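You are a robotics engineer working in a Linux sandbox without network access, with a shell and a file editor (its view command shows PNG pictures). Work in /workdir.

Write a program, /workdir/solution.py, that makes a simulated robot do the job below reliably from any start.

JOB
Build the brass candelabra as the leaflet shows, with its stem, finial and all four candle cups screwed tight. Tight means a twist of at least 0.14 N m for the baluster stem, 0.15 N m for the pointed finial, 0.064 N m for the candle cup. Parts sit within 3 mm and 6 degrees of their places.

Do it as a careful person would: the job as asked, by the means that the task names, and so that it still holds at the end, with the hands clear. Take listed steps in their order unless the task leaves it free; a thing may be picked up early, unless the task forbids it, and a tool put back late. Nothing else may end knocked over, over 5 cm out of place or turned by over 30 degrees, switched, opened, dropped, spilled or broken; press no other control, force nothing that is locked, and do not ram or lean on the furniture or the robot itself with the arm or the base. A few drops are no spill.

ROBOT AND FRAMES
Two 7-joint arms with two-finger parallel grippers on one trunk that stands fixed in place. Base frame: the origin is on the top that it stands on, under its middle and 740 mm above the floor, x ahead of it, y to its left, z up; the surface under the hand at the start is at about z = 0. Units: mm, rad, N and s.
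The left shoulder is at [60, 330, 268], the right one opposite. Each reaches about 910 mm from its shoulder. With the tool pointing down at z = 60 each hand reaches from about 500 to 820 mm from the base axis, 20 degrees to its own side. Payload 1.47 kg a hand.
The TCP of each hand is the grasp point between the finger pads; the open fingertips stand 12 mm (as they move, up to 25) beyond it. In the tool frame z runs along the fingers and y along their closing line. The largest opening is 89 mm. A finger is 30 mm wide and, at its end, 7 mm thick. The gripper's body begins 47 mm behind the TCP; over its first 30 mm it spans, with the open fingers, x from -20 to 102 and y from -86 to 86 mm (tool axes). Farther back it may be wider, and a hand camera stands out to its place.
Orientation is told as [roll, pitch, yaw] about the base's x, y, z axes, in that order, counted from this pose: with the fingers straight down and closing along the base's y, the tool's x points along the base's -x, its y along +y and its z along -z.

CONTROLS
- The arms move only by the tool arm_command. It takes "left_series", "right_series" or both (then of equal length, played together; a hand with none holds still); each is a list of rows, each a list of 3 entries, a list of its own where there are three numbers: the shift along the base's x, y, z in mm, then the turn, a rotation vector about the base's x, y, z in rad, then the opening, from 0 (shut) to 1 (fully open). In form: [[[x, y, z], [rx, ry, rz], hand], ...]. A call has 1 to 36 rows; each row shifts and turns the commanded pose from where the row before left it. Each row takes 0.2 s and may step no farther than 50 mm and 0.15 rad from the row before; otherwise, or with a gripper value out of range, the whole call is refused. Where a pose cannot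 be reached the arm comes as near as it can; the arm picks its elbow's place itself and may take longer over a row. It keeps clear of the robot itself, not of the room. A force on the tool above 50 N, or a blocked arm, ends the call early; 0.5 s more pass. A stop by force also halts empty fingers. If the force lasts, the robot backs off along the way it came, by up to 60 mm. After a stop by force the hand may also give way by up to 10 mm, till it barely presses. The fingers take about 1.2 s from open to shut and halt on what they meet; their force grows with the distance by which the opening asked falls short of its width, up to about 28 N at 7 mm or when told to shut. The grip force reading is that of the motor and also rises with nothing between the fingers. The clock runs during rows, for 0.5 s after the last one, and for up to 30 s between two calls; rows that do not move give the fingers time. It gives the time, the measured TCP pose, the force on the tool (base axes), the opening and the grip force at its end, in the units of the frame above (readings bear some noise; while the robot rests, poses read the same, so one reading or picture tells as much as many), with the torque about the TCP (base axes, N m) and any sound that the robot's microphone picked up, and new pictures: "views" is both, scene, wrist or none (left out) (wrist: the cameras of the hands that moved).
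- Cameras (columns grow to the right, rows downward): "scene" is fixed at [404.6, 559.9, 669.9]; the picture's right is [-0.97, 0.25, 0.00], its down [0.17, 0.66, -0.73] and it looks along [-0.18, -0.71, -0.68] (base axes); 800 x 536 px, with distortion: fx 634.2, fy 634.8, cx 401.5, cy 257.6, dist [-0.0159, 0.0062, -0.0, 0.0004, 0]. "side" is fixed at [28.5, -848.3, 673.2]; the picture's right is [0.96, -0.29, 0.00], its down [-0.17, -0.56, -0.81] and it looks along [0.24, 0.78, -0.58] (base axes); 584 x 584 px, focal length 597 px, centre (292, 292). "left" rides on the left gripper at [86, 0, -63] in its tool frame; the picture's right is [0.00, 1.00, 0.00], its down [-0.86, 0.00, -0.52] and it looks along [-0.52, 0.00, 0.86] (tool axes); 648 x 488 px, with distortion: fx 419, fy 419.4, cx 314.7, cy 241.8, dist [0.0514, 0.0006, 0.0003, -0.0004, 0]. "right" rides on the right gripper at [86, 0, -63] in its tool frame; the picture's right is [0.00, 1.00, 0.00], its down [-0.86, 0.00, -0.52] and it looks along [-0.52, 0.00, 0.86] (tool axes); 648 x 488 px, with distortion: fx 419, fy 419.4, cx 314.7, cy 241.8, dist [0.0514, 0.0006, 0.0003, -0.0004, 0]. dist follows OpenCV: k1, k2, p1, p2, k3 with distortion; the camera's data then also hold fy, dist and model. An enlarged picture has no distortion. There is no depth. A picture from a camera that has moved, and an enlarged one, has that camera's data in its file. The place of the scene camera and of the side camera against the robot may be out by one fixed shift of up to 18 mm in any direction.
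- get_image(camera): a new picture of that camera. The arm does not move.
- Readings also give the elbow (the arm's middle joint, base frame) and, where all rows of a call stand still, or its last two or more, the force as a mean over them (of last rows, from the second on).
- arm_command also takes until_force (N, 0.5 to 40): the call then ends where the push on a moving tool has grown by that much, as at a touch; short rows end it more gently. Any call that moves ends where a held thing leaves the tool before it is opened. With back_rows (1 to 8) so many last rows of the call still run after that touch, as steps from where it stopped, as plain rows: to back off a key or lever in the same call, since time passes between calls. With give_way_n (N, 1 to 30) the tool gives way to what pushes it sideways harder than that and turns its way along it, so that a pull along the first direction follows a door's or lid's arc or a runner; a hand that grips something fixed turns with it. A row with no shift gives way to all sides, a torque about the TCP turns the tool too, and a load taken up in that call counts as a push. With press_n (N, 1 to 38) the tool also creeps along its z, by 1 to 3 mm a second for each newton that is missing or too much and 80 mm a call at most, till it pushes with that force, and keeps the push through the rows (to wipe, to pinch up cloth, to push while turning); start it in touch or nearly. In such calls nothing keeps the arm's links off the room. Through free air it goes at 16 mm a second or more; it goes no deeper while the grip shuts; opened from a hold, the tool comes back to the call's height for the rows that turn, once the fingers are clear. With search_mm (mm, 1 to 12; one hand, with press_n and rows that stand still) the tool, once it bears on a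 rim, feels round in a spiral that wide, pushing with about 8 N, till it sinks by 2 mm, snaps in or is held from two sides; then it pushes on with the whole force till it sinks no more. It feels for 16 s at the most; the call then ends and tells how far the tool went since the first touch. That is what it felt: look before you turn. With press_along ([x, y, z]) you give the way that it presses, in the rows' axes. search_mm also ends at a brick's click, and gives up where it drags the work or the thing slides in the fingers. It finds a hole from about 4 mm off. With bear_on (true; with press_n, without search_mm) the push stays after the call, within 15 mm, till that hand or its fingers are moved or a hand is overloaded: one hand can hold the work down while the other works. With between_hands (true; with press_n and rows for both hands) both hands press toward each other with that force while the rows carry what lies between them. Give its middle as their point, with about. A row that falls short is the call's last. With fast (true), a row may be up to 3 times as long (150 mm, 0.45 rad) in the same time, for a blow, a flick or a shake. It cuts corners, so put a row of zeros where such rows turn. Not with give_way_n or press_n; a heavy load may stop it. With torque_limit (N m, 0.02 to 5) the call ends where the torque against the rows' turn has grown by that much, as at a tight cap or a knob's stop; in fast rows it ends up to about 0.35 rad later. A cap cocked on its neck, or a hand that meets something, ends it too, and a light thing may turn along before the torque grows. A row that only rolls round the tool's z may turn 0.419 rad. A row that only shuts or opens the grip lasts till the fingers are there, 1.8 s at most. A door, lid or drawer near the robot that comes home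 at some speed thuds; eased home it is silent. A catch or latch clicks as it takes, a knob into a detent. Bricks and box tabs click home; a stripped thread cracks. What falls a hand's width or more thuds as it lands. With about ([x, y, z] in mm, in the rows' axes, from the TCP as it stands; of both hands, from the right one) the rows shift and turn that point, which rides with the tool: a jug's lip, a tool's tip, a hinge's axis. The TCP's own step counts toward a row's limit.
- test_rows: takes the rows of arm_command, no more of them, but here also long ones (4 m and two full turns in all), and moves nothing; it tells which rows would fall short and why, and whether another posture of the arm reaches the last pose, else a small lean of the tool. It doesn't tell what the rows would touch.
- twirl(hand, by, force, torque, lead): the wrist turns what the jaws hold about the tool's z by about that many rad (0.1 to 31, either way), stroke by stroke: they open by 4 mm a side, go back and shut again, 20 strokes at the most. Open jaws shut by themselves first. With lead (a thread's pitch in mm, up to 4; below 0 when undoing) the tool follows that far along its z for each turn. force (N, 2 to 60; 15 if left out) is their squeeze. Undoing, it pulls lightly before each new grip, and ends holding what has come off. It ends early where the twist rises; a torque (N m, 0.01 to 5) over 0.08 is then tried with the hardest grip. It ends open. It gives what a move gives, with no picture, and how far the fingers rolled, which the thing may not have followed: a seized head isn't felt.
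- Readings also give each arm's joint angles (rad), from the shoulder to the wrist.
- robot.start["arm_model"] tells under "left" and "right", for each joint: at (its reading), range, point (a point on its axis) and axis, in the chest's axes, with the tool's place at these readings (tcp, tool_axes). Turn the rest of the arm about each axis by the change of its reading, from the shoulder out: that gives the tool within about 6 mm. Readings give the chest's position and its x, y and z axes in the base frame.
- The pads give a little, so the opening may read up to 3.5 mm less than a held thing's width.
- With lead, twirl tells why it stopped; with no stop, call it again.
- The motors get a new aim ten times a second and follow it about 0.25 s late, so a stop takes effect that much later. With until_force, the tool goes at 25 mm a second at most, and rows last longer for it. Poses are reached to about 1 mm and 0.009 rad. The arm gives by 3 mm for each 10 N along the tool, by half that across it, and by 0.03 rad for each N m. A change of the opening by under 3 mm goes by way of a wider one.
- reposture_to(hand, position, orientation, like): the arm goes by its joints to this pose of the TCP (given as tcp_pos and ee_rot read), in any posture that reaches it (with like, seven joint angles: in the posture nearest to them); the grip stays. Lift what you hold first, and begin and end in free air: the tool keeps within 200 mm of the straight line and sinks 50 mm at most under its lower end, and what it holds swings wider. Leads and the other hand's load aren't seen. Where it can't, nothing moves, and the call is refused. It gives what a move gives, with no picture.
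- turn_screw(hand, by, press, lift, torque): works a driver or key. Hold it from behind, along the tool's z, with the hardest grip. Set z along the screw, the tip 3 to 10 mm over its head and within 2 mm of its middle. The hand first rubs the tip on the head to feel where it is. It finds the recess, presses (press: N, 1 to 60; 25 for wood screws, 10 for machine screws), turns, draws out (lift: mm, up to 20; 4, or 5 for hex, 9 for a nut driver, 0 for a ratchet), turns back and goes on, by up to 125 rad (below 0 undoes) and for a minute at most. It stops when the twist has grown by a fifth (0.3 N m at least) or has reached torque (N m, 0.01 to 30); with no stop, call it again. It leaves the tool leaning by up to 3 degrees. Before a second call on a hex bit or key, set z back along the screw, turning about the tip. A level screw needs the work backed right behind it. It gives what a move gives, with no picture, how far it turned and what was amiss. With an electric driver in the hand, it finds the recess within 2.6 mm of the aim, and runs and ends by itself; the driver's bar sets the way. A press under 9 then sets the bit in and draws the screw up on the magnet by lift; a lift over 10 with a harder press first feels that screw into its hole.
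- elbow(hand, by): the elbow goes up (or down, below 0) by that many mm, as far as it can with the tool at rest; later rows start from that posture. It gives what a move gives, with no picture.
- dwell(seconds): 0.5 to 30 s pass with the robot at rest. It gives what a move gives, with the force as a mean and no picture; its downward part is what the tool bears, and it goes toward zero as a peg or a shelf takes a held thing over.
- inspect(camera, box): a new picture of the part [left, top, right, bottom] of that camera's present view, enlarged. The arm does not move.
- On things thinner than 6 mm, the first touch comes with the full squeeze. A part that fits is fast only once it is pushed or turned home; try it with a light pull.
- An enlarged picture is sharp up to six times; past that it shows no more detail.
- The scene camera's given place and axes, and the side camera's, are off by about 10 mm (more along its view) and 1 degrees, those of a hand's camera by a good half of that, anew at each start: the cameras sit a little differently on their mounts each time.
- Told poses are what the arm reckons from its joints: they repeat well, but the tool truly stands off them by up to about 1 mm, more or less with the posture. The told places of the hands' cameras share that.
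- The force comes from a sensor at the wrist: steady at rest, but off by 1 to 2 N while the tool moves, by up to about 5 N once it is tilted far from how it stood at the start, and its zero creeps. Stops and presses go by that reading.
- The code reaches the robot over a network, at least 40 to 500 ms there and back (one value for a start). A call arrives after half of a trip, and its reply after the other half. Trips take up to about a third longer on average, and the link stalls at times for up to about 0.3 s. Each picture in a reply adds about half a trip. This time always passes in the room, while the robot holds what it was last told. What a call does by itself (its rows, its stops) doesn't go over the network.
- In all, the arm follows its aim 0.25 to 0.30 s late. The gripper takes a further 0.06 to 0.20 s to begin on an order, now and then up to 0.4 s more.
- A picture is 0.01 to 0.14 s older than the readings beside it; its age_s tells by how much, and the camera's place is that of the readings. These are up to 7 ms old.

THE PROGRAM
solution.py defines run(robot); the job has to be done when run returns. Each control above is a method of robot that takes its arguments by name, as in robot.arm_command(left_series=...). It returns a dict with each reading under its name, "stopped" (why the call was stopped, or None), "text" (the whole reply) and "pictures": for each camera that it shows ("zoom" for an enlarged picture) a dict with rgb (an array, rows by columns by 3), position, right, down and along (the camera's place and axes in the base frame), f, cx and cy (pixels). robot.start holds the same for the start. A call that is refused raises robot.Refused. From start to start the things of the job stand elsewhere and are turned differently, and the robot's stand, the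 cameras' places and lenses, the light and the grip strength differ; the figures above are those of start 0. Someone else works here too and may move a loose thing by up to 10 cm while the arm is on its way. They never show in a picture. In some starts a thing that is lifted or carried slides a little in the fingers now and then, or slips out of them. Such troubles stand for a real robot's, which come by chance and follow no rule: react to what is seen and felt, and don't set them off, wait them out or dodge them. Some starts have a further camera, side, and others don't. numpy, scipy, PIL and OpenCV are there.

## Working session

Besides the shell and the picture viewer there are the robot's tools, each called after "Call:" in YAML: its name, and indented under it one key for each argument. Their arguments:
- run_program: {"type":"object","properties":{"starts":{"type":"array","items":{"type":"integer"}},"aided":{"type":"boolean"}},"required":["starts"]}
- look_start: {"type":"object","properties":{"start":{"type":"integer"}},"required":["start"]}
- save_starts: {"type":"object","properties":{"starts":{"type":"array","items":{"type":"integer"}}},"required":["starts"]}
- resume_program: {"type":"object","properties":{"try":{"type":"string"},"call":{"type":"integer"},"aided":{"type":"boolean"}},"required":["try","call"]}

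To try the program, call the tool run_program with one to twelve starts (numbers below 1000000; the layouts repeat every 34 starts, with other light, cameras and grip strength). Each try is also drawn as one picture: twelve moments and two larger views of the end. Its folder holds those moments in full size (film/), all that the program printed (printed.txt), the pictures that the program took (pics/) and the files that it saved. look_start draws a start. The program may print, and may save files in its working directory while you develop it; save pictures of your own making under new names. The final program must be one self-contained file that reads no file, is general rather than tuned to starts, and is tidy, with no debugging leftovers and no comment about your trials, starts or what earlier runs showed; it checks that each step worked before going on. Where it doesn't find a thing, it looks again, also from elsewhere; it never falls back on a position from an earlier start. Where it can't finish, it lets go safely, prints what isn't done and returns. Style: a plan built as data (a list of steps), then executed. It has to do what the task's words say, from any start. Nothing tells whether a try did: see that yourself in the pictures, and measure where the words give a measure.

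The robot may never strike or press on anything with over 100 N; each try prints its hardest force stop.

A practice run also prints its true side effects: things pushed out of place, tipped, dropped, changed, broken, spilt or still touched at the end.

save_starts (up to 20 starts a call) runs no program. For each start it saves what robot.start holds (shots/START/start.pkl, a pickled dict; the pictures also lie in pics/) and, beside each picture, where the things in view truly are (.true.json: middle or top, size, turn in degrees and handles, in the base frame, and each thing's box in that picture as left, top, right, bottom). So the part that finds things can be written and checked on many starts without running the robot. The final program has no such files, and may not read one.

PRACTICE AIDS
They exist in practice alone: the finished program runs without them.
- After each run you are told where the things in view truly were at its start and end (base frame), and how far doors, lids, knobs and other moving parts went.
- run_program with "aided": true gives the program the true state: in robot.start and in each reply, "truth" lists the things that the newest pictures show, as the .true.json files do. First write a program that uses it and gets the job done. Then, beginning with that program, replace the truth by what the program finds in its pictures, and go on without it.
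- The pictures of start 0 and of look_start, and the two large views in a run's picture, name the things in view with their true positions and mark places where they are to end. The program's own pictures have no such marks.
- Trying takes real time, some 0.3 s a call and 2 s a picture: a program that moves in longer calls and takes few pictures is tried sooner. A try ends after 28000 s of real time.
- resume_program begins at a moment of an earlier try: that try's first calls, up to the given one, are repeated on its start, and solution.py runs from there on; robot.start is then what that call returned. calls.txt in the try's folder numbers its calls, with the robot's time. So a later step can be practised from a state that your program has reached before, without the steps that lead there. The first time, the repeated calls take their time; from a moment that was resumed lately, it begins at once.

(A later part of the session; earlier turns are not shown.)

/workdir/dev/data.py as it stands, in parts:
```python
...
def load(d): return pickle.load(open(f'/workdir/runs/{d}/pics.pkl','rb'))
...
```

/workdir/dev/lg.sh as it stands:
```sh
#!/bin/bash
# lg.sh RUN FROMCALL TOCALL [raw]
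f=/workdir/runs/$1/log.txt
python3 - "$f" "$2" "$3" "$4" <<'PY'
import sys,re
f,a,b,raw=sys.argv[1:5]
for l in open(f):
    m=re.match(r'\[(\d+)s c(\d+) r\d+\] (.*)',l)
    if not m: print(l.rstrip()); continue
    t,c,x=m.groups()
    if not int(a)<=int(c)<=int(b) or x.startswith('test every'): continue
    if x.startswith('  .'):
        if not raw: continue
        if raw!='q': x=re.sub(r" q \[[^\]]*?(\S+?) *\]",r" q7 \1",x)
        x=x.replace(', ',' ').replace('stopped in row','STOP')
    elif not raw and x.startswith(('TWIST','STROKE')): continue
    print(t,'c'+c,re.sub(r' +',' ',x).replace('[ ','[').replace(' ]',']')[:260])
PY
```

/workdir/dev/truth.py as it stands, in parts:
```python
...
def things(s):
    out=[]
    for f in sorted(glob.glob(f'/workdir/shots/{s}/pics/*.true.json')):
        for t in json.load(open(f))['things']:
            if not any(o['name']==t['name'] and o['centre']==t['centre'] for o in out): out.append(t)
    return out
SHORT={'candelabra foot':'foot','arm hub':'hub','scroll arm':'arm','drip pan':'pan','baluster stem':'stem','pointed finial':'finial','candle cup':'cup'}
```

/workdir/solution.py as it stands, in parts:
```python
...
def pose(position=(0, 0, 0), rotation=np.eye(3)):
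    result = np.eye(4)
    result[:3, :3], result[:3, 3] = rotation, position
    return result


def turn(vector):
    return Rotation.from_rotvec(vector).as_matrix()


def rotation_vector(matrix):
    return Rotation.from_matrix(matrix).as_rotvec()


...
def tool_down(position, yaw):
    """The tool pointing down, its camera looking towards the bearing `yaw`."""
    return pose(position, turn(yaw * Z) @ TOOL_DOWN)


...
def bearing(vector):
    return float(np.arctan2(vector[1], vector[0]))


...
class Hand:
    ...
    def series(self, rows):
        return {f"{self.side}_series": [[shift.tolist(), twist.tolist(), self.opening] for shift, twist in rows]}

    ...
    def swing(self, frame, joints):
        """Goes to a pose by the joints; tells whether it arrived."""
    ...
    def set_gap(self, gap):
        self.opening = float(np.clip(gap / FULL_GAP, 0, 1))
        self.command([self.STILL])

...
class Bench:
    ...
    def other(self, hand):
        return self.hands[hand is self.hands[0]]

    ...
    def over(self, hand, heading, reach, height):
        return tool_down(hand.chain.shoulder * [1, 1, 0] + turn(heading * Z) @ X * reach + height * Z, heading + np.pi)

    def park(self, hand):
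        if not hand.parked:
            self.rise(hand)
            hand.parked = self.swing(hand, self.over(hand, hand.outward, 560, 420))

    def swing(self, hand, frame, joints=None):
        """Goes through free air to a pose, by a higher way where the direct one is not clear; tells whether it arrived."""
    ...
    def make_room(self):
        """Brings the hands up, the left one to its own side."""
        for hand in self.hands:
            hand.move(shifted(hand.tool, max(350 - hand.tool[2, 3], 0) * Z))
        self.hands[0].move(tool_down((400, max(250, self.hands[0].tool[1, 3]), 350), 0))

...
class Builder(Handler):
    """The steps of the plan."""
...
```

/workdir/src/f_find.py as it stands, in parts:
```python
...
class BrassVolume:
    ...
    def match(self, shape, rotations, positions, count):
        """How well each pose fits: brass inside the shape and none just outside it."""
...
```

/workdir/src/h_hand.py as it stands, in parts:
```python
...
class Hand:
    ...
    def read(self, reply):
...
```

View /workdir/view/a.png

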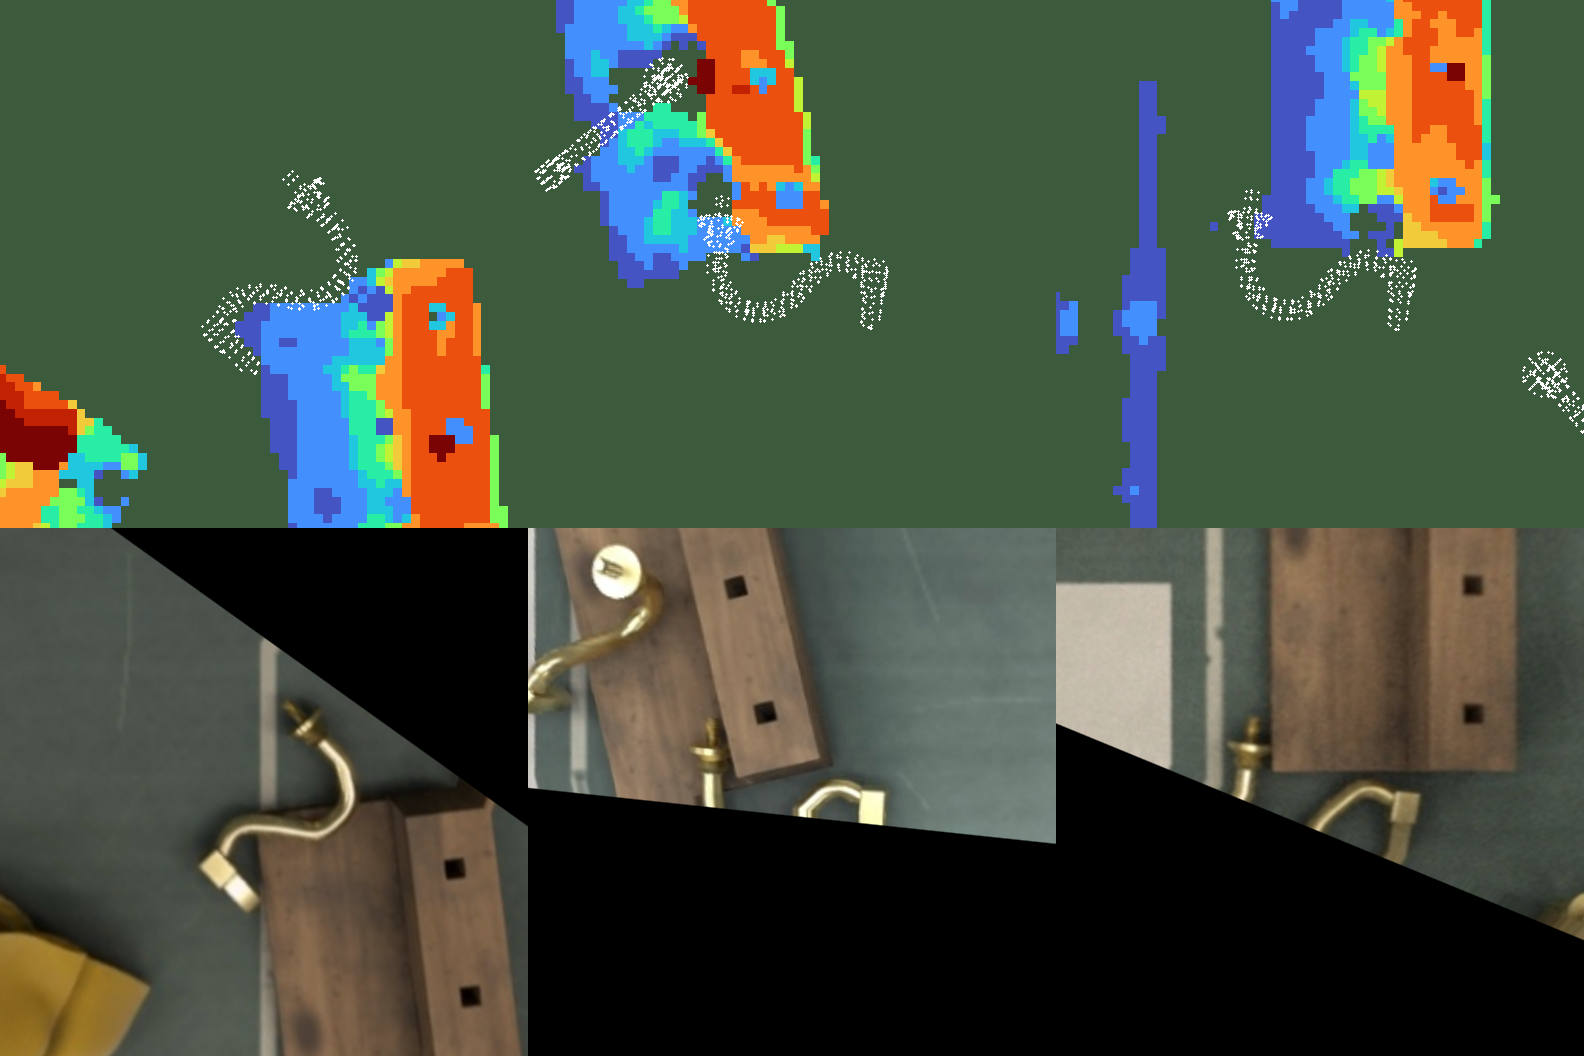

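```bash
cd /workdir; cat > dev/stats.py <<'EOF'
import re,sys,glob
for f in sorted(glob.glob(f'/workdir/runs/{sys.argv[1]}*/log.txt')):
    print(f.split('/')[3]); step=''; line=''
    for l in open(f):
        m=re.match(r'\[(\d+)s c(\d+) r\d+\] (.*)',l)
        if not m: continue
        x=re.sub(r' +',' ',m[3]).replace('[ ','[').replace(' ]',']'); w=x.split()
        if w[0]=='STEP':
            if line and re.search(sys.argv[2],step): print('  ',step,line)
            step=''.join(w[2:]).replace("'",'').strip(')')+' '+m[1]+'s'; line=''
        elif w[0]=='TWIST' and 't' in sys.argv[3]: line+=' '+w[1][1:]
        elif w[0]=='SINK' and 's' in sys.argv[3]: line+=' '+w[1]
        elif w[0]=='HOLD' and 'h' in sys.argv[3]: line+=' H'+w[1]+re.search(r'moved (.*) support',x)[1]+w[-1]
        elif w[0]=='PICK' and 'p' in sys.argv[3]: line+=' P'+re.search(r'pinch (\d+)',x)[1]+'/'+re.search(r'tilt (\d+)',x)[1]+'/'+re.findall(r'lean (\d+)',x)[-1]
        elif w[0]=='SEAT': line+=' SEAT'+re.search(r'\[.*? (\S+)\] (.*)',x)[1]
        elif w[0]=='SETBACK': line+=' !'
    if line and re.search(sys.argv[2],step): print('  ',step,line)
EOF
python3 dev/stats.py 012 'stem|finial|cup' t; python3 dev/stats.py 012 'arm' shp | cut -c1-420; dev/lg.sh 012_start119 1140 1150 q | cut -c1-200;  dev/lg.sh 012_start119 1205 1210 q | cut -c1-200
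```

```text
012_start103
   stem,1 121s  .15 .17 .19 .22 .22 .24 SEAT-0.43
   finial,1 330s  .12 .11 .15 .17 .18 .17 .17 .18 .18 .2 .2 .22 .19 .19 .16 .15 .11 .18 .19 .2 .19 .21 .2 .22 .21 SEAT0.07
   cup,1 1709s  .1 .12 .13 SEAT-0.04
   cup,2 1818s  .12 .12 SEAT0.52
   cup,3 1929s  .1 .1 .13 .15 SEAT-0.65
   cup,4 2076s  .1 .11 .12 SEAT0.19
012_start106
   stem,1 174s  ! SEAT-0.81 .18 .18 .18 .15 .23 .25 .21 .2 SEAT-0.69
   finial,1 377s  ! SEAT0.13 .14 .18 .18 .19 .2 .22 .22 .25 SEAT-0.28
012_start110
   stem,1 175s  .2 .23 .23 .25 SEAT-0.11
   finial,1 361s  ! SEAT-0.28 .18 .18 .19 .2 .16 .15 .14 .19 .18 .24 .21 .22 .24 SEAT0.06
012_start112
   stem,1 233s  .23 .23 .24 .29 SEAT-0.62
   finial,1 581s  .14 .18 .2 .18 .2 .23 .23 .25 SEAT0.08
012_start119
   stem,1 172s  .19 .18 .17 .18 .16 .11 .15 .23 .22 .2 .24 SEAT-1.01
   finial,1 838s  .12 .08 .16 .14 .18 .17 .17 .18 .23 .21 .22 .21 SEAT0.55
   cup,1 1615s  .1 .1 .13 .1 .12 .13 SEAT0.24
   cup,2 1719s  .09 .12 .13 SEAT-0.42
   cup,3 1819s  ! ! ! ! SEAT-0.04 .1 .11 .12 SEAT-0.03
   cup,4 2001s  .07 .07 .06 .07 .15 .32 SEAT-0.17
012_start123
   stem,1 320s  .18 .2 .22 .25 .23 SEAT-0.52
   finial,1 482s  .12 .16 .18 .17 .17 .19 .2 .22 .22 .23 SEAT0.1
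012_start103
   arm,1 554s  P0/1/0 H20[-0.01 -0.05 1.24] [0.22 -0.64 0.56]0.23 0.9 SEAT0.8
   arm,2 618s  P5/83/98 ! H26[0.1 -0.46 1.13] [-0.09 0.46 -0.14]0.39 P7/81/0 H29[-0.05 -0.07 1.22] [-0.04 0.22 0.36]0.42 ! P5/81/81 ! P7/82/0 H33[-0.18 -0.14 1.58] [-0.13 0.39 0.4]0.45 ! P5/80/80 ! P5/82/97 H37[0.3 0.05 0.68] [-0.17 1. 0.58]0.43 P0/0/0 H39[0.09 0.01 -0.17] [-0.48 -0.39 0.5]0.35 15.2 13.9 2.2 1.7 SEAT2.25
   arm,3 1308s  P0/1/0 H45[-0.15 -0.13 1.32] [-0.39 -0.43 -0.57]0.21 15.9 0.6 SEAT-0.76
   arm,4 1368s  P0/0/0 H51[0.37 -0.01 1.23] [0.04 0.18 -0.08]0.19 1.4 SEAT0.01
012_start106
   arm,1 554s  P0/1/0 H28[-0.8 -0.02 0.81] [0. -0.98 0.35]0.22 14.1 0.2 SEAT0.77
   arm,2 614s  P0/1/0 H34[0.02 0.04 0.2] [-0. -0.45 1.19]0.21 0.5 SEAT0.47
   arm,3 667s  P7/73/2 P7/73/2 P5/73/58 ! P5/73/15 P5/73/14 ! P5/73/20 P5/73/14 ! P3/73/0 P5/73/21 P5/73/43 ! ! ! ! !
012_start110
   arm,1 558s  P0/1/0 H25[0.66 0.02 2.13] [0.15 -0.03 0.03]0.2 15.9 1.7 SEAT0.16
   arm,2 614s  P3/1/21 P3/1/21 P3/1/21 P3/1/21 P3/1/38 H31[0.37 -0.02 0.57] [0.43 -3.99 1.13]0.21 10.5 8.5 7.9 6.9 14.4 12.4 11.5 10.6 12.5 12.0 11.6 10.7 12.2 12.0 11.2 10.3 11.8 11.6 11.4 11.1 11.1 11.0 10.9 10.7 H33[-13.45 0.04 24.55] [-0.27 23.46 0.57]0.22 0.8 SEAT18.58 ! P0/1/0 H40[0.65 0.11 0.96] [-0.04 0.29 0.07]0.22 16.0 15.1 17.7 17.6 6.0 0.7 SEAT0.31
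   arm,3 980s  P5/82/97 ! P5/82/97 ! P5/82/15 ! ! ! ! ! !
012_start112
   arm,1 748s  P2/1/15 ! P2/1/15 ! P4/1/0 H31[0.88 -0.07 0.56] [0.01 -0.68 -0.25]0.39 P0/0/0 H33[-0.97 0.07 2.08] [-0.08 -0.56 -0.6]0.45 0.9 SEAT-0.11
   arm,2 1149s  P5/80/80 ! P5/82/97 H40[-0.95 -0.18 0.45] [0.58 -0.21 0.89]0.42 P0/0/0 H42[-0.71 0.16 0.55] [0.17 -0.06 0.44]0.19 15.8 0.3 SEAT0.19
   arm,3 1263s  P0/1/30 P0/1/15 P3/1/16 ! ! ! ! ! ! H48[-0.07 -0. 1.] [1.22 0.41 -0.03]0.38 P0/0/15 ! P7/81/0 H52[0.02 0.2 1.89] [-0.33 -0.42 0.]0.45 !
012_start119
   arm,1 999s  P0/1/0 H31[0.4 0.03 0.34] [-0.06 0.31 0.12]0.18 0.2 SEAT-0.32
   arm,2 1058s  P0/1/0 H37[-0.02 0.09 0.94] [0.07 -0.79 0.11]0.21 0.4 SEAT0.21
   arm,3 1113s  P5/82/97 H43[-0.6 -0.09 0.26] [-0.13 0.28 0.58]0.38 P0/0/0 H45[0.25 -0.19 0.12] [0.2 -0.22 -0.44]0.46 -0.1 SEAT-0.93
   arm,4 1200s  P0/1/15 H51[-0.24 -0.1 0.67] [0.61 -0.24 0.37]0.49 15.3 15.0 16.5 16.0 15.9 15.2 14.8 14.2 13.0 6.1 6.2 5.8 5.9 5.2 5.6 5.4 5.3 5.1 H53[-1.73 -0.03 -0.55] [0.2 16.61 -0.5]0.5 ! H55[-0.42 0.11 -0.2] [0.03 -0.75 0.29]0.52 P0/0/0 H57[0.46 -0.03 -0.28] [0.24 -0.78 -0.25]0.4 0.0 SEAT0.17
012_start123
   arm,1 639s  P0/1/0 H23[-0.14 0.18 1.12] [0.34 -0.54 1.11]0.22 15.8 15.0 0.5 SEAT-0.11
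   arm,2 697s  P0/1/0 H29[0.81 0.05 -0.23] [-0.22 -0.25 0.11]0.38 14.8 14.8 0.1 SEAT-0.31
   arm,3 745s  P0/0/30 H35[-3.42 -0.02 4.79] [0.05 -8.77 0.06]0.46 3.7 3.6 3.4 3.2 3.2 3.1 2.9 1.5 SEAT-2.53 ! P6/77/2 ! P7/82/0 H43[0.85 -0.01 0.04] [0.29 0.19 -0.24]0.47 ! P6/92/122 ! P6/92/122 ! P6/92/122 ! P4/92/0 H52[0.08 -0.13 1.32] [-0.6 -0.35 0.89]0.43 ! P5/80/80 !
1847 c1140  . l [134.2 -212.0 65.5] [-0. 0.79 1.57] F [-2.1 1.2 2.5] T [0.16 -0.22 0.2] g 42.0 q [1.51 0.48 -0.23 2.45 -0.46 -0.62 0.27] left joints allow a turn about the tool's z of: [3.316 -5.411]
1849 c1141  . l [135.3 -235.8 41.2] [-0. 0.79 1.57] F [-2.2 1.2 2.3] T [0.14 -0.22 0.21] g 42.0 q [1.5 0.6 -0.2 2.35 -0.43 -0.63 0.27] left joints allow a turn about the tool's z of: [2.793 -5.411]
1850 c1142  . l [134.3 -236.3 41.4] [-0. 0.79 1.57] F [-2.0 1.0 2.3] T [0.16 -0.2 0.19] g 42.0 q [1.5 0.6 -0.2 2.35 -0.43 -0.63 0.27] left joints allow a turn about the tool's z of: [2.793 -5.411]
1852 c1143  . l [134.4 -236.3 41.5] [-0. 0.79 1.57] F [-2.1 0.8 2.5] T [0.18 -0.21 0.21] g 28.1 q [1.5 0.6 -0.2 2.35 -0.43 -0.63 0.27] left joints allow a turn about the tool's z of: [2.793 -5.411]
1854 c1144  . l [134.5 -236.8 61.1] [-0. 0.79 1.57] F [-2.0 1.3 1.5] T [0.14 -0.21 0.2] g 28.1 q [1.49 0.53 -0.19 2.36 -0.46 -0.58 0.28] left joints allow a turn about the tool's z of: [3.142 -5.411]
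1854 c1144 BRING l[207. -124. 41.] lean 45 c1.7
1857 c1145  . l [135.0 -144.9 329.3] [0. 0.78 1.58] F [-2.5 0.7 1.1] T [0.15 -0.26 0.25] g 28.1 q [1.09 -0.13 0.13 1.98 -2.67 -0.59 2.5] left joints allow a turn about the tool's z of: [5.934 -0.698]
1857 c1146 refused it found no way there; nothing moved
1857 c1147 refused it found no way there; nothing moved
1857 c1148 refused it found no way there; nothing moved
1857 c1149 refused it found no way there; nothing moved
1857 c1149 BRING l[388. -160. 41.] lean 45 c1.8
1857 c1150 refused it found no way there; nothing moved
1857 c1205 refused it found no way there; nothing moved
1857 c1205 SETBACK mount ('cup', 3) there is no way to bring the cup there
1857 c1205 BRING l[473. 284. 41.] lean 45 c3.8
1868 c1206  . l [472.6 284.5 330.6] [0. 0.79 2.63] F [-0.6 -1.9 -0.1] T [0.24 0.01 0.22] g 28.1 q [-0.32 -0.26 0.02 2.18 -2.33 -0.8 1.87]
1870 c1208  . l [472.3 283.6 96.4] [0. 0.79 2.63] F [-0.5 -2.2 -0.2] T [0.26 0.01 0.24] g 28.1 q [-0.16 0.2 -0.18 2.79 -1.01 -0.72 0.21] left joints allow a turn about the tool's z of: [3.316 -2.967]
1870 c1209 HOLD 99 cup at [481.49 278.25 54.65] moved [0.69 -0.02 1.09] [-0.02 2.25 -0.03] support 0.45
1872 c1210  . l [472.3 284.1 66.4] [-0. 0.78 2.63] F [-0.6 -2.0 0.5] T [0.29 0.06 0.24] g 28.1 q [-0.13 0.33 -0.17 2.8 -0.85 -0.81 0.07] left joints allow a turn about the tool's z of: [3.84 -5.411]
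```

```bash
cd /workdir; dev/lg.sh 012_start119 186 205 r | cut -c1-170; ls runs/012_start119/fits | grep jpg | sed -n 8,16p;  cat dev/truth.py; python3 -c "
import json;d=json.load(open('shots/4/pics/000_scene.true.json'));print(str(d)[:900])"
```

```text
313 c187  . l [313.4 -103.0 156.3] [-0.01 0.01 1.27] F [0.0 0.0 -0.5] T [-0.01 -0.01 0.0] g 19.2 q7 -0.81 left joints allow a turn about the tool's z of: [2.269 -4.014]
315 c189  . l [313.6 -103.0 156.2] [-0.01 -0.01 -0.28] F [0.0 0.4 -0.1] T [-0.06 -0.02 -0.01] g 19.2 q7 -2.35 left joints allow a turn about the tool's z of: [0.698 -5.41
315 c190 FIT 9 arm at [313.48 -105.18 2.73] moved [-0.36 0.31 -0.79] [0.77 1.75 -0.09] support 0.33
315 c190 SETBACK mount ('hub', 1) the arm lies too near to something for that grasp
317 c191  . l [313.5 -103.6 331.1] [-0.01 -0.01 -0.27] F [-0.3 0.8 0.1] T [-0.12 -0.05 -0.01] g 19.2 q7 -2.37 left joints allow a turn about the tool's z of: [0.698 -5.41
317 c191 PICK arm [347. -75. 17.] tilt 59 pinch 7 cost 7.3 fetch l[312. -105. 26.] lean 0 c0.0 bring l[457. 376. 26.] lean 0 c5.8
319 c192  . l [312.1 -103.8 329.5] [-0.01 0. -0.28] F [0.0 0.3 -0.2] T [-0.05 -0.02 0.0] g 19.2 q7 -2.37
321 c194  . l [311.8 -103.3 156.5] [-0.01 0. -0.28] F [0.3 0.3 -0.3] T [-0.05 0.03 -0.01] g 19.2 q7 -2.34 left joints allow a turn about the tool's z of: [0.698 -5.411]
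322 c196  . l [311.9 -103.7 156.7] [0.01 -0. 1.28] F [-0.2 0.3 0.0] T [-0.05 -0.05 -0.01] g 19.2 q7 -0.8 left joints allow a turn about the tool's z of: [2.269 -3.84]
324 c198  . l [312.3 -103.8 156.5] [0. 0.01 -0.28] F [-0.1 0.4 -0.2] T [-0.07 -0.03 -0.01] g 19.2 q7 -2.34 left joints allow a turn about the tool's z of: [0.698 -5.411]
324 c199 FIT 10 arm at [313.7 -104.86 2.6] moved [0.11 0.25 0.25] [0.39 -0.31 0.05] support 0.33
329 c200  . l [311.8 -104.2 60.5] [0. 0. -0.27] F [0.1 0.4 0.1] T [-0.06 -0.01 -0.01] g 19.2 q7 -2.28 left joints allow a turn about the tool's z of: [1.396 -6.109]
331 c201  . l [311.5 -104.7 25.5] [0. 0. -0.28] F [0.1 0.2 0.2] T [-0.03 0.02 -0.01] g 19.2 q7 -2.27 left joints allow a turn about the tool's z of: [1.396 -6.109]
332 c202  . l [312.3 -103.7 26.4] [0. 0. -0.28] F [-0.1 0.2 -0.3] T [-0.04 -0.04 0.0] g 19.2 q7 -2.27 left joints allow a turn about the tool's z of: [1.396 -6.109]
334 c203  . l [311.9 -103.9 26.3] [0.01 -0. -0.28] F [-0.5 0.4 -0.3] T [-0.1 0.01 0.0] g 11.5 q7 -2.26 left joints allow a turn about the tool's z of: [1.396 -6.109]
335 c204  . l [311.8 -103.8 26.3] [0. -0.01 -0.28] F [0.1 0.5 -0.3] T [-0.09 0.0 -0.01] g 23.5 q7 -2.25 left joints allow a turn about the tool's z of: [1.396 -6.109]
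335 c204 SETBACK mount ('hub', 1) the fingers did not shut on the arm
337 c205  . l [311.5 -103.1 329.4] [0.01 -0.01 -0.28] F [-0.2 0.5 -0.9] T [-0.08 -0.04 0.0] g 23.5 q7 -2.35 left joints allow a turn about the tool's z of: [0.698 -5.411]
008_fit_stem.jpg
009_fit_arm.jpg
010_fit_arm.jpg
011_fit_foot.jpg
012_fit_arm.jpg
013_fit_arm.jpg
014_fit_foot.jpg
015_fit_arm.jpg
016_hold_arm.jpg
import json,glob,numpy as np
def things(s):
    out=[]
    for f in sorted(glob.glob(f'/workdir/shots/{s}/pics/*.true.json')):
        for t in json.load(open(f))['things']:
            if not any(o['name']==t['name'] and o['centre']==t['centre'] for o in out): out.append(t)
    return out
SHORT={'candelabra foot':'foot','arm hub':'hub','scroll arm':'arm','drip pan':'pan','baluster stem':'stem','pointed finial':'finial','candle cup':'cup'}
{'time_s': 0.0, 'things': [{'name': 'candelabra foot', 'centre': [388.0, 2.0, 24.0], 'size': [116.0, 116.0, 48.0], 'yaw': -10.0, 'tilt': 0, 'foot_top_z': [0.0, 48.0], 'box': [336, 272, 410, 326]}, {'name': 'arm hub', 'centre': [222.0, 11.0, 9.0], 'size': [55.0, 55.0, 18.0], 'yaw': -20.0, 'tilt': 0, 'foot_top_z': [0.0, 18.0], 'box': [462, 283, 500, 316]}, {'name': 'scroll arm', 'centre': [173.0, 215.0, 12.0], 'size': [88.0, 20.0, 60.0], 'yaw': 86.0, 'tilt': 74, 'foot_top_z': [-7.0, 32.0], 'box': [511, 380, 555, 438]}, {'name': 'drip pan', 'centre': [270.0, -125.0, 21.0], 'size': [48.0, 48.0, 10.0], 'yaw': -97.0, 'tilt': 0, 'foot_top_z': [16.0, 26.0], 'box': [432, 226, 460, 247]}, {'name': 'scroll arm', 'centre': [390.0, 158.0, 28.0], 'size': [88.0, 20.0, 60.0], 'yaw': -5.0, 'tilt': 1, 'foot_top_z': [-3.0, 58.0], 'box': [332, 349, 398, 383]}, {'name': 'drip pan', 'centre': [261.0, -204.0, 
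```

```bash
cd /workdir; python3 - <<'EOF'
exec(open('dev/truth.py').read())
for s in range(34):
    T=things(s); out=[]
    for t in T:
        k=SHORT.get(t['name']); c=np.array(t['centre']); dl=np.hypot(c[0]-60,c[1]-330); dr=np.hypot(c[0]-60,c[1]+330); d0=np.hypot(c[0],c[1])
        if k and (t['tilt']>8 or min(dl,dr)<175 or d0<150): out.append(f"{k}({c[0]:.0f},{c[1]:.0f},{c[2]:.0f})t{t['tilt']}y{t['yaw']:.0f}"+(f" L{dl:.0f}" if dl<230 else '')+(f" R{dr:.0f}" if dr<230 else '')+(f" C{d0:.0f}" if d0<180 else ''))
    print(s,len(T),'; '.join(out))
EOF
ls runs; ls runs/*/stock0.pkl runs/*/parts.pkl
```

```text
0 16 hub(110,70,9)t0y-174 C130; arm(321,180,34)t10y-48; pan(166,-240,21)t0y-95 R139; arm(102,24,40)t21y79 C105; pan(159,-319,21)t0y-95 R100
1 16 arm(77,125,8)t82y81 L206 C147; cup(52,-104,21)t0y-134 R226 C116
2 16 arm(172,423,28)t1y13 L146; arm(185,250,28)t1y-63 L148
3 16 arm(155,185,28)t1y173 L173; arm(432,306,8)t82y30
4 16 arm(173,215,12)t74y86 L161; arm(237,296,34)t10y-50 L180
5 16 arm(190,245,28)t1y-121 L155; pan(233,-311,21)t0y-74 R174
6 16 pan(221,-265,21)t0y-92 R174; arm(164,211,28)t1y-88 L158; pan(219,-345,21)t0y-92 R160; arm(435,177,34)t10y120
7 16 pan(210,-251,21)t0y-90 R170; arm(119,-53,28)t1y168 C130; pan(210,-331,21)t0y-90 R150; arm(188,241,36)t0y117 L156; arm(336,-85,18)t72y100; finial(145,-279,34)t0y-174 R99; cup(76,-115,21)t0y-32 R216 C138
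8 16 arm(211,368,8)t82y84 L156; arm(134,244,28)t1y40 L113
9 16 foot(141,32,24)t0y-89 C145; arm(105,218,28)t1y-85 L121; pan(206,-281,21)t0y-91 R154; arm(168,211,8)t82y82 L161
10 16 arm(126,439,28)t1y-30 L127; arm(378,278,12)t114y-59
11 16 finial(96,-78,34)t0y-62 C124
12 16 cup(31,-198,21)t0y136 R135
13 16 arm(152,238,28)t1y-25 L130; cup(134,-217,21)t0y-22 R135
14 16 pan(207,-287,21)t0y-84 R153
15 16 arm(197,333,12)t80y-154 L137
16 16 pan(167,-233,21)t0y-83 R144; pan(177,-313,21)t0y-83 R118; arm(201,269,28)t1y-87 L154
17 16 arm(347,-75,17)t59y74; arm(141,21,28)t1y6 C143; cup(135,-245,21)t0y3 R113
18 16 arm(106,221,28)t1y11 L118; pan(201,-261,21)t0y-99 R157
19 16 hub(129,-37,9)t0y-22 C134; stem(134,64,68)t0y103 C148
20 16 arm(167,208,28)t1y48 L162
21 16 arm(472,313,12)t93y-47; pan(216,-272,21)t0y-88 R166; arm(129,207,28)t1y-10 L141; cup(150,-186,21)t0y-174 R170
22 16 arm(227,280,12)t78y-110 L174; pan(206,-266,21)t0y-73 R159
23 16 arm(164,254,8)t82y174 L129; cup(121,-77,21)t0y129 C143
24 16 arm(149,7,28)t1y36 C149; arm(208,304,10)t80y142 L150; pan(129,-218,21)t0y-114 R132; pan(202,-251,21)t0y-114 R162
25 16 cup(187,-408,21)t0y179 R149
26 16 arm(510,106,8)t82y-107
27 16 arm(259,296,12)t78y-25 L202; arm(177,232,28)t1y69 L153
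28 16 arm(146,473,28)t1y23 L167; arm(164,207,28)t1y-152 L161
29 16 
30 16 
31 16 
32 16 arm(130,231,28)t1y-6 L121; arm(159,419,28)t1y-131 L133
33 16 pan(148,-257,21)t0y-69 R114; pan(177,-332,21)t0y-69 R117; arm(356,258,12)t79y114
003_start0
004_start3
005_start6
006_start3
006_start6
007_start12
007_start6
008_start12
008_start13
008_start46
008_start47
009_start0
009_start1
009_start10
009_start17
009_start25
009_start33
009_start4
009_start7
010_start10
011_start0
011_start6
012_start103
012_start106
012_start110
012_start112
012_start119
012_start123
runs/009_start0/parts.pkl
runs/009_start1/parts.pkl
runs/009_start10/parts.pkl
runs/009_start17/parts.pkl
runs/009_start25/parts.pkl
runs/009_start33/parts.pkl
runs/009_start4/parts.pkl
runs/009_start7/parts.pkl
runs/011_start0/stock0.pkl
runs/011_start6/stock0.pkl
runs/012_start103/stock0.pkl
runs/012_start106/stock0.pkl
runs/012_start110/stock0.pkl
runs/012_start112/stock0.pkl
runs/012_start119/stock0.pkl
runs/012_start123/stock0.pkl
```

```bash
cd /workdir; ls dev; tail -40 runs/010_start10/solution.py | cut -c1-200; head -c 1500 runs/010_start10/printed.txt; grep -h "test .*would" runs/012_start1{06,10}/log.txt | cut -c1-260 | head -20
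```

```text
__pycache__
armba.py
arms.pkl
ba.py
build.py
cal16.pkl
calfit.py
data.py
ex.py
ex2.py
findtest.py
hold.py
hooks.py
kin0.py
lg.sh
lib.py
lmap.py
map.py
mont.py
pk.py
plantest.py
rect.py
sh.sh
shapeba.py
st.py
stats.py
sub.py
timing.py
truth.py
tumble.py
    az=lambda h,p:bearing(np.array(p)-e.ch[h].shoulder[:len(p)])
    def down(h,p,rel=np.pi): return tool_down(p,az(h,p)+rel)
    def at(h,a,r,z): return e.ch[h].shoulder*[1,1,0]+[r*np.cos(a),S[h]*r*np.sin(a),z]
    try:
        e.go(L,tool_down([400,250,350],0))
        for a,r,z in((1.0,560,420),(0.0,560,420)):
            if a==0: continue
            e.rep(R,down(R,at(R,a,r,z)))
            for p in((250,-200),(200,-200),(166,-240),(210,-331),(145,-279),(52,-104),(31,-198),(102,24)):
                for rel in(np.pi,np.pi/2):
                    if e.rep(L,down(L,[*p,300],rel)): e.test(L,down(L,[*p,40],rel)); e.rep(L,down(L,[330,-100,300]))
            e.rep(L,down(L,[330,-100,300])); e.grip(L,.65)
            for p in((166,-240),(210,-331),(145,-279),(159,-319),(135,-245),(31,-198),(52,-104),(102,24)):
                for rel in(np.pi*.5,np.pi,-np.pi*.5):
                    F=down(L,[*p,40],rel); G=down(L,[*p,300],rel); A=e.aim[L]
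                    r1=e.mk(L,G,step=150,rot=1); e.aim[L]=G; r2=e.mk(L,F,step=30); e.aim[L]=A
                    e.say('  far',p,round(rel,1),len(r1),len(r2),robot.test_rows(left_series=r1+r2)['text'])
        # near hand, folded
        e.rep(L,down(L,at(L,1.0,560,420)))
        for p in((159,-319),(145,-279),(126,-439),(200,-280)):
            for yaw in(0,np.pi/2):
                F=tool_down([*p,150],az(R,p)+np.pi+yaw); Q=e.ch[R].postures(F); e.say(p,yaw,len(Q))
                e.rep(R,down(R,[350,-330,300]))
                for q in Q[:2]:
                    if e.rep(R,tool_down([*p,280],az(R,p)+np.pi+yaw),q): e.test(R,shifted(F,-110*Z)); break
        e.rep(R,down(R,[350,-330,300]))
        # hands together: right horizontal, left down
        for cam in(1,-1):
            e.rep(L,down(L,[350,330,420])); e.grip(R,.2); e.grip(L,.5)
            F=pose([380,0,330],np.array([[0,0,cam],[cam,0,0],[0,1,0]]).T*1.)
            e.say(np.linalg.det(F[:3,:3]),e.ch[R].postures(F)[:3])
            if e.rep(R,F):
                for z in(560,500,450,420):
                    if not e.rep(L,tool_down([380,0,z],-np.pi/2-cam*0.)): break
                e.go(L,tool_down([380,0,e.aim[L][2,3]],-np.pi/2))
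                e.test(L,tool_down([380,0,365],-np.pi/2)); e.test(L,tool_down([380,0,380],0)); 
                e.go(L,tool_down([380,0,385],-np.pi/2),step=10); e.pic('scene'); e.pic('side') if 'side' in robot.start['pictures'] else 0; e.pic(L)
                for z in(380,375,370,365,360,355): e.test(L,tool_down([380,0,z],-np.pi/2))
                e.go(L,tool_down([380,0,450],-np.pi/2)); e.by(L,[0,250,0])
    finally: e.save()
[674s c405 r1016] test right hand would fall short: row 2, 3, 4, 5, 6, 7 (row 2: the arm would meet the other arm; short by 5.0 mm and 0.0 rad; another posture of the arm reaches the last pose)
[682s c407 r1029] test right hand would fall short: row 2, 3, 4, 5, 6, 7 (row 2: the arm would meet the other arm; short by 7.0 mm and 0.0 rad; another posture of the arm reaches the last pose)
[846s c497 r1280] test right hand would fall short: row 2, 3, 4, 5, 6, 7 (row 2: the arm would meet the other arm; short by 21.0 mm and 0.0 rad; another posture of the arm reaches the last pose)
[1020s c588 r1533] test left hand would fall short: row 7 (row 7: the arm would meet the robot's body; short by 18.0 mm and 0.0 rad; no clear posture reaches the last pose from here; it does with the tool turned by [-0.14, 0
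[1200s c683 r1812] test right hand would fall short: row 1, 2, 3, 4, 5, 6, 7 (row 1: the arm would meet the other arm; short by 19.0 mm and 0.0 rad; no clear posture reaches the last pose from here; it does with the tool tur
[564s c335 r842] test right hand would fall short: row 11, 12 (row 11: the arm would meet the other arm; short by 0.0 mm and 0.122 rad; no clear posture reaches the last pose from here; it does with the tool turned by [0.0
[620s c370 r934] test right hand would fall short: row 3, 4, 5, 6, 7 (row 3: the arm would meet the other arm; short by 41.0 mm and 0.0 rad; another posture of the arm reaches the last pose)
[627s c372 r943] test right hand would fall short: row 3, 4, 5, 6, 7 (row 3: the arm would meet the other arm; short by 40.0 mm and 0.0 rad; another posture of the arm reaches the last pose)
```

```bash
cd /workdir; cat dev/build.py; cat > dev/guard_exp.py <<'EOF'

import re
def run(robot):
    b=Builder(robot); L,Rh=b.hands; b.make_room(); data=[]
    def ask(h,frames,tag):
        rows=[((e-s)[:3,3],rotation_vector(e[:3,:3]@s[:3,:3].T)) for s,e in itertools.pairwise([h.tool,*frames])]
        try: t=robot.test_rows(**h.series(rows))['text']
        except robot.Refused as r: t='refused '+str(r)
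        data.append(dict(side=h.side,frames=frames,joints=h.joints,other=b.other(h).joints,text=t,tag=tag,gap=h.opening*89)); pickle.dump(data,open('guard.pkl','wb'))
    def probe(h,post,bear,z,yaw,lean,tag,r0=340,lean_dir=0):
        out=turn(Z*np.radians(bear))@X; c=np.r_[post,0]
        R=turn(np.cross(Z,turn(Z*lean_dir)@out)*np.radians(lean))@tool_down((0,0,0),np.radians(bear+yaw))[:3,:3]
        ask(h,[pose(c+r0*out+330*Z,R),pose(c+r0*out+z*Z,R),pose(c+40*out+z*Z,R)],(tag,bear,z,yaw,lean,lean_dir))
    def put(h,f): b.swing(h,f)
    which=int(abs(robot.start['left_tcp_pos'][0])*10)
    which={3868:0}.get(which,1)
    for h in b.hands: h.set_gap(22)
    if which==0:
        for n,(hd,r) in enumerate(((1,560),(1.57,560),(1,720),(1.57,720))):
            put(L,b.over(L,hd,r,420))
            for bear in (-110,-75,-40,-5):
                f=tool_down(np.r_[60,330,330]+340*turn(Z*np.radians(bear))@X,0); put(Rh,tool_down(f[:3,3],bearing(f[:3,3]-Rh.chain.shoulder)+np.pi))
                for z in (30,160,300):
                    for yaw in ((0,45,90,-45,-90,180) if n==0 else (0,90)): probe(Rh,(60,330),bear,z,yaw,0,('far',hd,r))
                if n==0:
                    for yaw in (0,90,180): probe(Rh,(60,330),bear,30,yaw,30,('far',hd,r))
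    else:
        b.park(Rh)
        for bear in (-45,45):
            put(L,b.over(L,np.radians(bear),400,330))
            for z in (30,160,300):
                for lean,ld in ((0,0),(15,0),(30,0),(45,0),(30,1.57),(30,-1.57),(15,3.14)) if bear<0 else ((0,0),(30,0)):
                    for yaw in (20,90,-90,180): probe(L,(60,330),bear,z,yaw,lean,('near',),400,ld)
        put(L,b.over(L,-1,400,330))
        for bear in (50,0,-50):
            for z in (30,300):
                for yaw in (0,90,-90,180): probe(L,(0,0),bear,z,yaw,0,('mid',),280)
EOF
python3 dev/build.py; cp solution.py dev/solution_012.py; cat dev/guard_exp.py >> solution.py
```

```text
import glob,sys,re
src=''.join(open(f).read() for f in sorted(glob.glob('/workdir/src/*.py')))
if 'final' in sys.argv:
    src=''.join(l for l in src.splitlines(True) if not l.rstrip().endswith('# DEV'))
    src=re.sub(r'\n{4,}','\n\n\n',src).rstrip()+'\n'
else: src+=open('/workdir/dev/hooks.py').read()
compile(src,'s','exec'); open('/workdir/solution.py','w').write(src); print(len(src.splitlines()),'lines')
1964 lines
```

Call:
run_program:
  starts: [0,1]

```text
start 0: the program ran to its end; ended at 65 s after 211 calls; force stops 0; side effects: none; picture: runs/013_start0/film.png
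truly, at the start (base frame, mm): candelabra foot middle [248.0, -24.0, 24.0], turned -70.0 degrees; arm hub middle [110.0, 70.0, 9.0], turned -174.0 degrees; scroll arm middle [321.0, 180.0, 34.0], turned -48.0 degrees; drip pan middle [166.0, -240.0, 21.0], turned -95.0 degrees; scroll arm middle [102.0, 24.0, 40.0], turned 79.0 degrees; drip pan middle [159.0, -319.0, 21.0], turned -95.0 degrees; scroll arm middle [176.0, 127.0, 28.0], turned -76.0 degrees; drip pan middle [245.0, -247.0, 21.0], turned -95.0 degrees; scroll arm middle [307.0, -131.0, 28.0], turned -4.0 degrees; drip pan middle [238.0, -326.0, 21.0], turned -95.0 degrees; baluster stem middle [471.0, 226.0, 68.0], turned 128.0 degrees; pointed finial middle [219.0, -153.0, 34.0], turned -135.0 degrees; candle cup middle [372.0, -264.0, 21.0], turned 77.0 degrees; candle cup middle [378.0, -326.0, 21.0], turned -44.0 degrees; candle cup middle [397.0, -56.0, 21.0], turned -70.0 degrees; candle cup middle [495.0, -373.0, 21.0], turned -120.0 degrees
truly, at the end (base frame, mm): candelabra foot middle [248.0, -24.0, 24.0], turned -70.0 degrees; arm hub middle [110.0, 70.0, 9.0], turned -174.0 degrees; scroll arm middle [321.0, 180.0, 34.0], turned -48.0 degrees; drip pan middle [166.0, -240.0, 21.0], turned -95.0 degrees; scroll arm middle [102.0, 24.0, 40.0], turned 79.0 degrees; drip pan middle [159.0, -319.0, 21.0], turned -95.0 degrees; scroll arm middle [176.0, 127.0, 28.0], turned -76.0 degrees; drip pan middle [245.0, -247.0, 21.0], turned -95.0 degrees; scroll arm middle [307.0, -131.0, 28.0], turned -4.0 degrees; drip pan middle [238.0, -326.0, 21.0], turned -95.0 degrees; baluster stem middle [471.0, 226.0, 68.0], turned 128.0 degrees; pointed finial middle [219.0, -153.0, 34.0], turned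 -135.0 degrees; candle cup middle [372.0, -264.0, 21.0], turned 77.0 degrees; candle cup middle [378.0, -326.0, 21.0], turned -44.0 degrees; candle cup middle [397.0, -56.0, 21.0], turned -70.0 degrees; candle cup middle [495.0, -373.0, 21.0], turned -120.0 degrees

start 1: the program ran to its end; ended at 77 s after 141 calls; force stops 0; side effects: none; picture: runs/013_start1/film.png
truly, at the start (base frame, mm): candelabra foot middle [320.0, -49.0, 24.0], turned -102.0 degrees; arm hub middle [410.0, -222.0, 9.0], turned 92.0 degrees; scroll arm middle [77.0, 125.0, 8.0], turned 81.0 degrees; drip pan middle [246.0, -234.0, 21.0], turned -95.0 degrees; scroll arm middle [307.0, 289.0, 28.0], turned -152.0 degrees; drip pan middle [239.0, -313.0, 21.0], turned -95.0 degrees; scroll arm middle [503.0, 206.0, 28.0], turned 102.0 degrees; drip pan middle [326.0, -241.0, 21.0], turned -95.0 degrees; scroll arm middle [457.0, 70.0, 28.0], turned -157.0 degrees; drip pan middle [319.0, -320.0, 21.0], turned -95.0 degrees; baluster stem middle [344.0, -159.0, 68.0], turned 117.0 degrees; pointed finial middle [445.0, -375.0, 34.0], turned 106.0 degrees; candle cup middle [175.0, -153.0, 21.0], turned -57.0 degrees; candle cup middle [142.0, -54.0, 21.0], turned 97.0 degrees; candle cup middle [533.0, -336.0, 21.0], turned 30.0 degrees; candle cup middle [52.0, -104.0, 21.0], turned -134.0 degrees
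truly, at the end (base frame, mm): candelabra foot middle [320.0, -49.0, 24.0], turned -102.0 degrees; arm hub middle [410.0, -222.0, 9.0], turned 92.0 degrees; scroll arm middle [77.0, 125.0, 8.0], turned 81.0 degrees; drip pan middle [246.0, -234.0, 21.0], turned -95.0 degrees; scroll arm middle [307.0, 289.0, 28.0], turned -152.0 degrees; drip pan middle [239.0, -313.0, 21.0], turned -95.0 degrees; scroll arm middle [503.0, 206.0, 28.0], turned 102.0 degrees; drip pan middle [326.0, -241.0, 21.0], turned -95.0 degrees; scroll arm middle [457.0, 70.0, 28.0], turned -157.0 degrees; drip pan middle [319.0, -320.0, 21.0], turned -95.0 degrees; baluster stem middle [344.0, -159.0, 68.0], turned 117.0 degrees; pointed finial middle [445.0, -375.0, 34.0], turned 106.0 degrees; candle cup middle [175.0, -153.0, 21.0], turned -57.0 degrees; candle cup middle [142.0, -54.0, 21.0], turned 97.0 degrees; candle cup middle [533.0, -336.0, 21.0], turned 30.0 degrees; candle cup middle [52.0, -104.0, 21.0], turned -134.0 degrees
```

```bash
cd /workdir; cp dev/solution_012.py solution.py; python3 - <<'EOF'
import pickle,re,collections
for run in ('013_start0','013_start1'):
    D=pickle.load(open(f'runs/{run}/guard.pkl','rb')); T=collections.OrderedDict()
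    for d in D:
        t=d['text']; m=re.search(r'\(row (\d): (.*?); short by ([\d.]+) mm and ([\d.]+)',t)
        tag,bear,z,yaw,lean,ld=d['tag']
        r='ok' if not m else (f"{40+float(m[3]):.0f}" if m[1]=='3' else 'r'+m[1])+('' if 'meet' in m[2] else '?')
        if m and 'meet' not in m[2]: why=m[2]
        T.setdefault((tag,bear,lean,ld),collections.OrderedDict()).setdefault(z,[]).append(f"{yaw}:{r}")
    for k,v in T.items(): print(k,' | '.join(f"z{z} "+' '.join(x) for z,x in v.items()))
print(why, D[0]['text'])
EOF
```

```text
(('far', 1, 560), -110, 0, 0) z30 0:r1 45:r1 90:r1 -45:r1 -90:r1 180:r1 | z160 0:r1 45:r1 90:r1 -45:r1 -90:r1 180:r1 | z300 0:r1 45:r1 90:r1 -45:r1 -90:r1 180:r1
(('far', 1, 560), -110, 30, 0) z30 0:r1 90:r1 180:r1
(('far', 1, 560), -75, 0, 0) z30 0:171 45:137 90:137 -45:134 -90:135 180:137 | z160 0:197 45:153 90:149 -45:199 -90:153 180:155 | z300 0:165 45:128 90:115 -45:171 -90:122 180:119
(('far', 1, 560), -75, 30, 0) z30 0:114 90:154? 180:88
(('far', 1, 560), -40, 0, 0) z30 0:177 45:176 90:176 -45:176 -90:176 180:176 | z160 0:245 45:187 90:187 -45:185 -90:188 180:195 | z300 0:223 45:179 90:184 -45:199 -90:184 180:173
(('far', 1, 560), -40, 30, 0) z30 0:120 90:110 180:96
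(('far', 1, 560), -5, 0, 0) z30 0:r1? 45:r1? 90:r1? -45:r1? -90:r1? 180:r1? | z160 0:r1? 45:r1? 90:r1? -45:r1? -90:r1? 180:r1? | z300 0:r1? 45:r1? 90:r1? -45:r1? -90:r1? 180:r1?
(('far', 1, 560), -5, 30, 0) z30 0:r1? 90:r1? 180:r1?
(('far', 1.57, 560), -110, 0, 0) z30 0:r1 90:r1 | z160 0:r1 90:r1 | z300 0:r1 90:r1
(('far', 1.57, 560), -75, 0, 0) z30 0:171 90:135 | z160 0:171 90:132 | z300 0:120 90:88
(('far', 1.57, 560), -40, 0, 0) z30 0:177 90:145 | z160 0:209 90:157 | z300 0:173 90:124
(('far', 1.57, 560), -5, 0, 0) z30 0:r1? 90:r1? | z160 0:r1? 90:r1? | z300 0:r1? 90:r1?
(('far', 1, 720), -110, 0, 0) z30 0:r1 90:r1 | z160 0:r1 90:r1 | z300 0:r1 90:r1
(('far', 1, 720), -75, 0, 0) z30 0:171 90:137 | z160 0:195 90:167 | z300 0:237 90:189
(('far', 1, 720), -40, 0, 0) z30 0:177 90:179 | z160 0:245 90:187 | z300 0:235 90:199
(('far', 1, 720), -5, 0, 0) z30 0:r1? 90:r1? | z160 0:r1? 90:r1? | z300 0:r1? 90:r1?
(('far', 1.57, 720), -110, 0, 0) z30 0:r1 90:r1 | z160 0:r1 90:r1 | z300 0:r1 90:r1
(('far', 1.57, 720), -75, 0, 0) z30 0:171 90:134 | z160 0:173 90:139 | z300 0:206 90:153
(('far', 1.57, 720), -40, 0, 0) z30 0:177 90:151 | z160 0:209 90:171 | z300 0:240 90:192
(('far', 1.57, 720), -5, 0, 0) z30 0:r1? 90:r1? | z160 0:r1? 90:r1? | z300 0:r1? 90:r1?
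(('near',), -45, 0, 0) z30 20:196 90:184 -90:186? 180:185 | z160 20:157 90:132 -90:132 180:127 | z300 20:95 90:96 -90:91 180:85
(('near',), -45, 15, 0) z30 20:139? 90:140? -90:140? 180:113 | z160 20:137 90:115 -90:115 180:102 | z300 20:98 90:95 -90:92 180:92
(('near',), -45, 30, 0) z30 20:108 90:108 -90:108 180:95 | z160 20:108 90:98 -90:98 180:93 | z300 20:99 90:96 -90:95 180:95
(('near',), -45, 45, 0) z30 20:106 90:109 -90:109 180:98 | z160 20:99 90:98 -90:98 180:96 | z300 20:95 90:95 -90:95 180:95
(('near',), -45, 30, 1.57) z30 20:174 90:160 -90:143 180:123 | z160 20:175 90:130 -90:130 180:113 | z300 20:92 90:88 -90:99 180:91
(('near',), -45, 30, -1.57) z30 20:138 90:136 -90:136 180:130 | z160 20:137 90:130 -90:130 180:112 | z300 20:93 90:100 -90:96 180:91
(('near',), -45, 15, 3.14) z30 20:231? 90:231? -90:231? 180:231? | z160 20:185 90:163? -90:164? 180:163? | z300 20:91 90:93 -90:85 180:81
(('near',), 45, 0, 0) z30 20:196 90:184 -90:185 180:184 | z160 20:157 90:132 -90:132 180:127 | z300 20:95 90:96 -90:91 180:86
(('near',), 45, 30, 0) z30 20:120 90:109 -90:108 180:95 | z160 20:108 90:103 -90:103 180:98 | z300 20:99 90:96 -90:95 180:95
(('mid',), 50, 0, 0) z30 0:r2? 90:r2? -90:r2 180:r2? | z300 0:ok 90:ok -90:ok 180:ok
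(('mid',), 0, 0, 0) z30 0:124 90:97 -90:97 180:71 | z300 0:55 90:ok -90:ok 180:ok
(('mid',), -50, 0, 0) z30 0:r2 90:r1 -90:r2 180:r2 | z300 0:ok 90:r1 -90:ok 180:ok
joint 2, 4 at its end (1 is at the shoulder) left hand would fall short: row 3 (row 3: the arm would meet the robot's body; short by 156.0 mm and 0.0 rad; no clear posture reaches the last pose from here)
```

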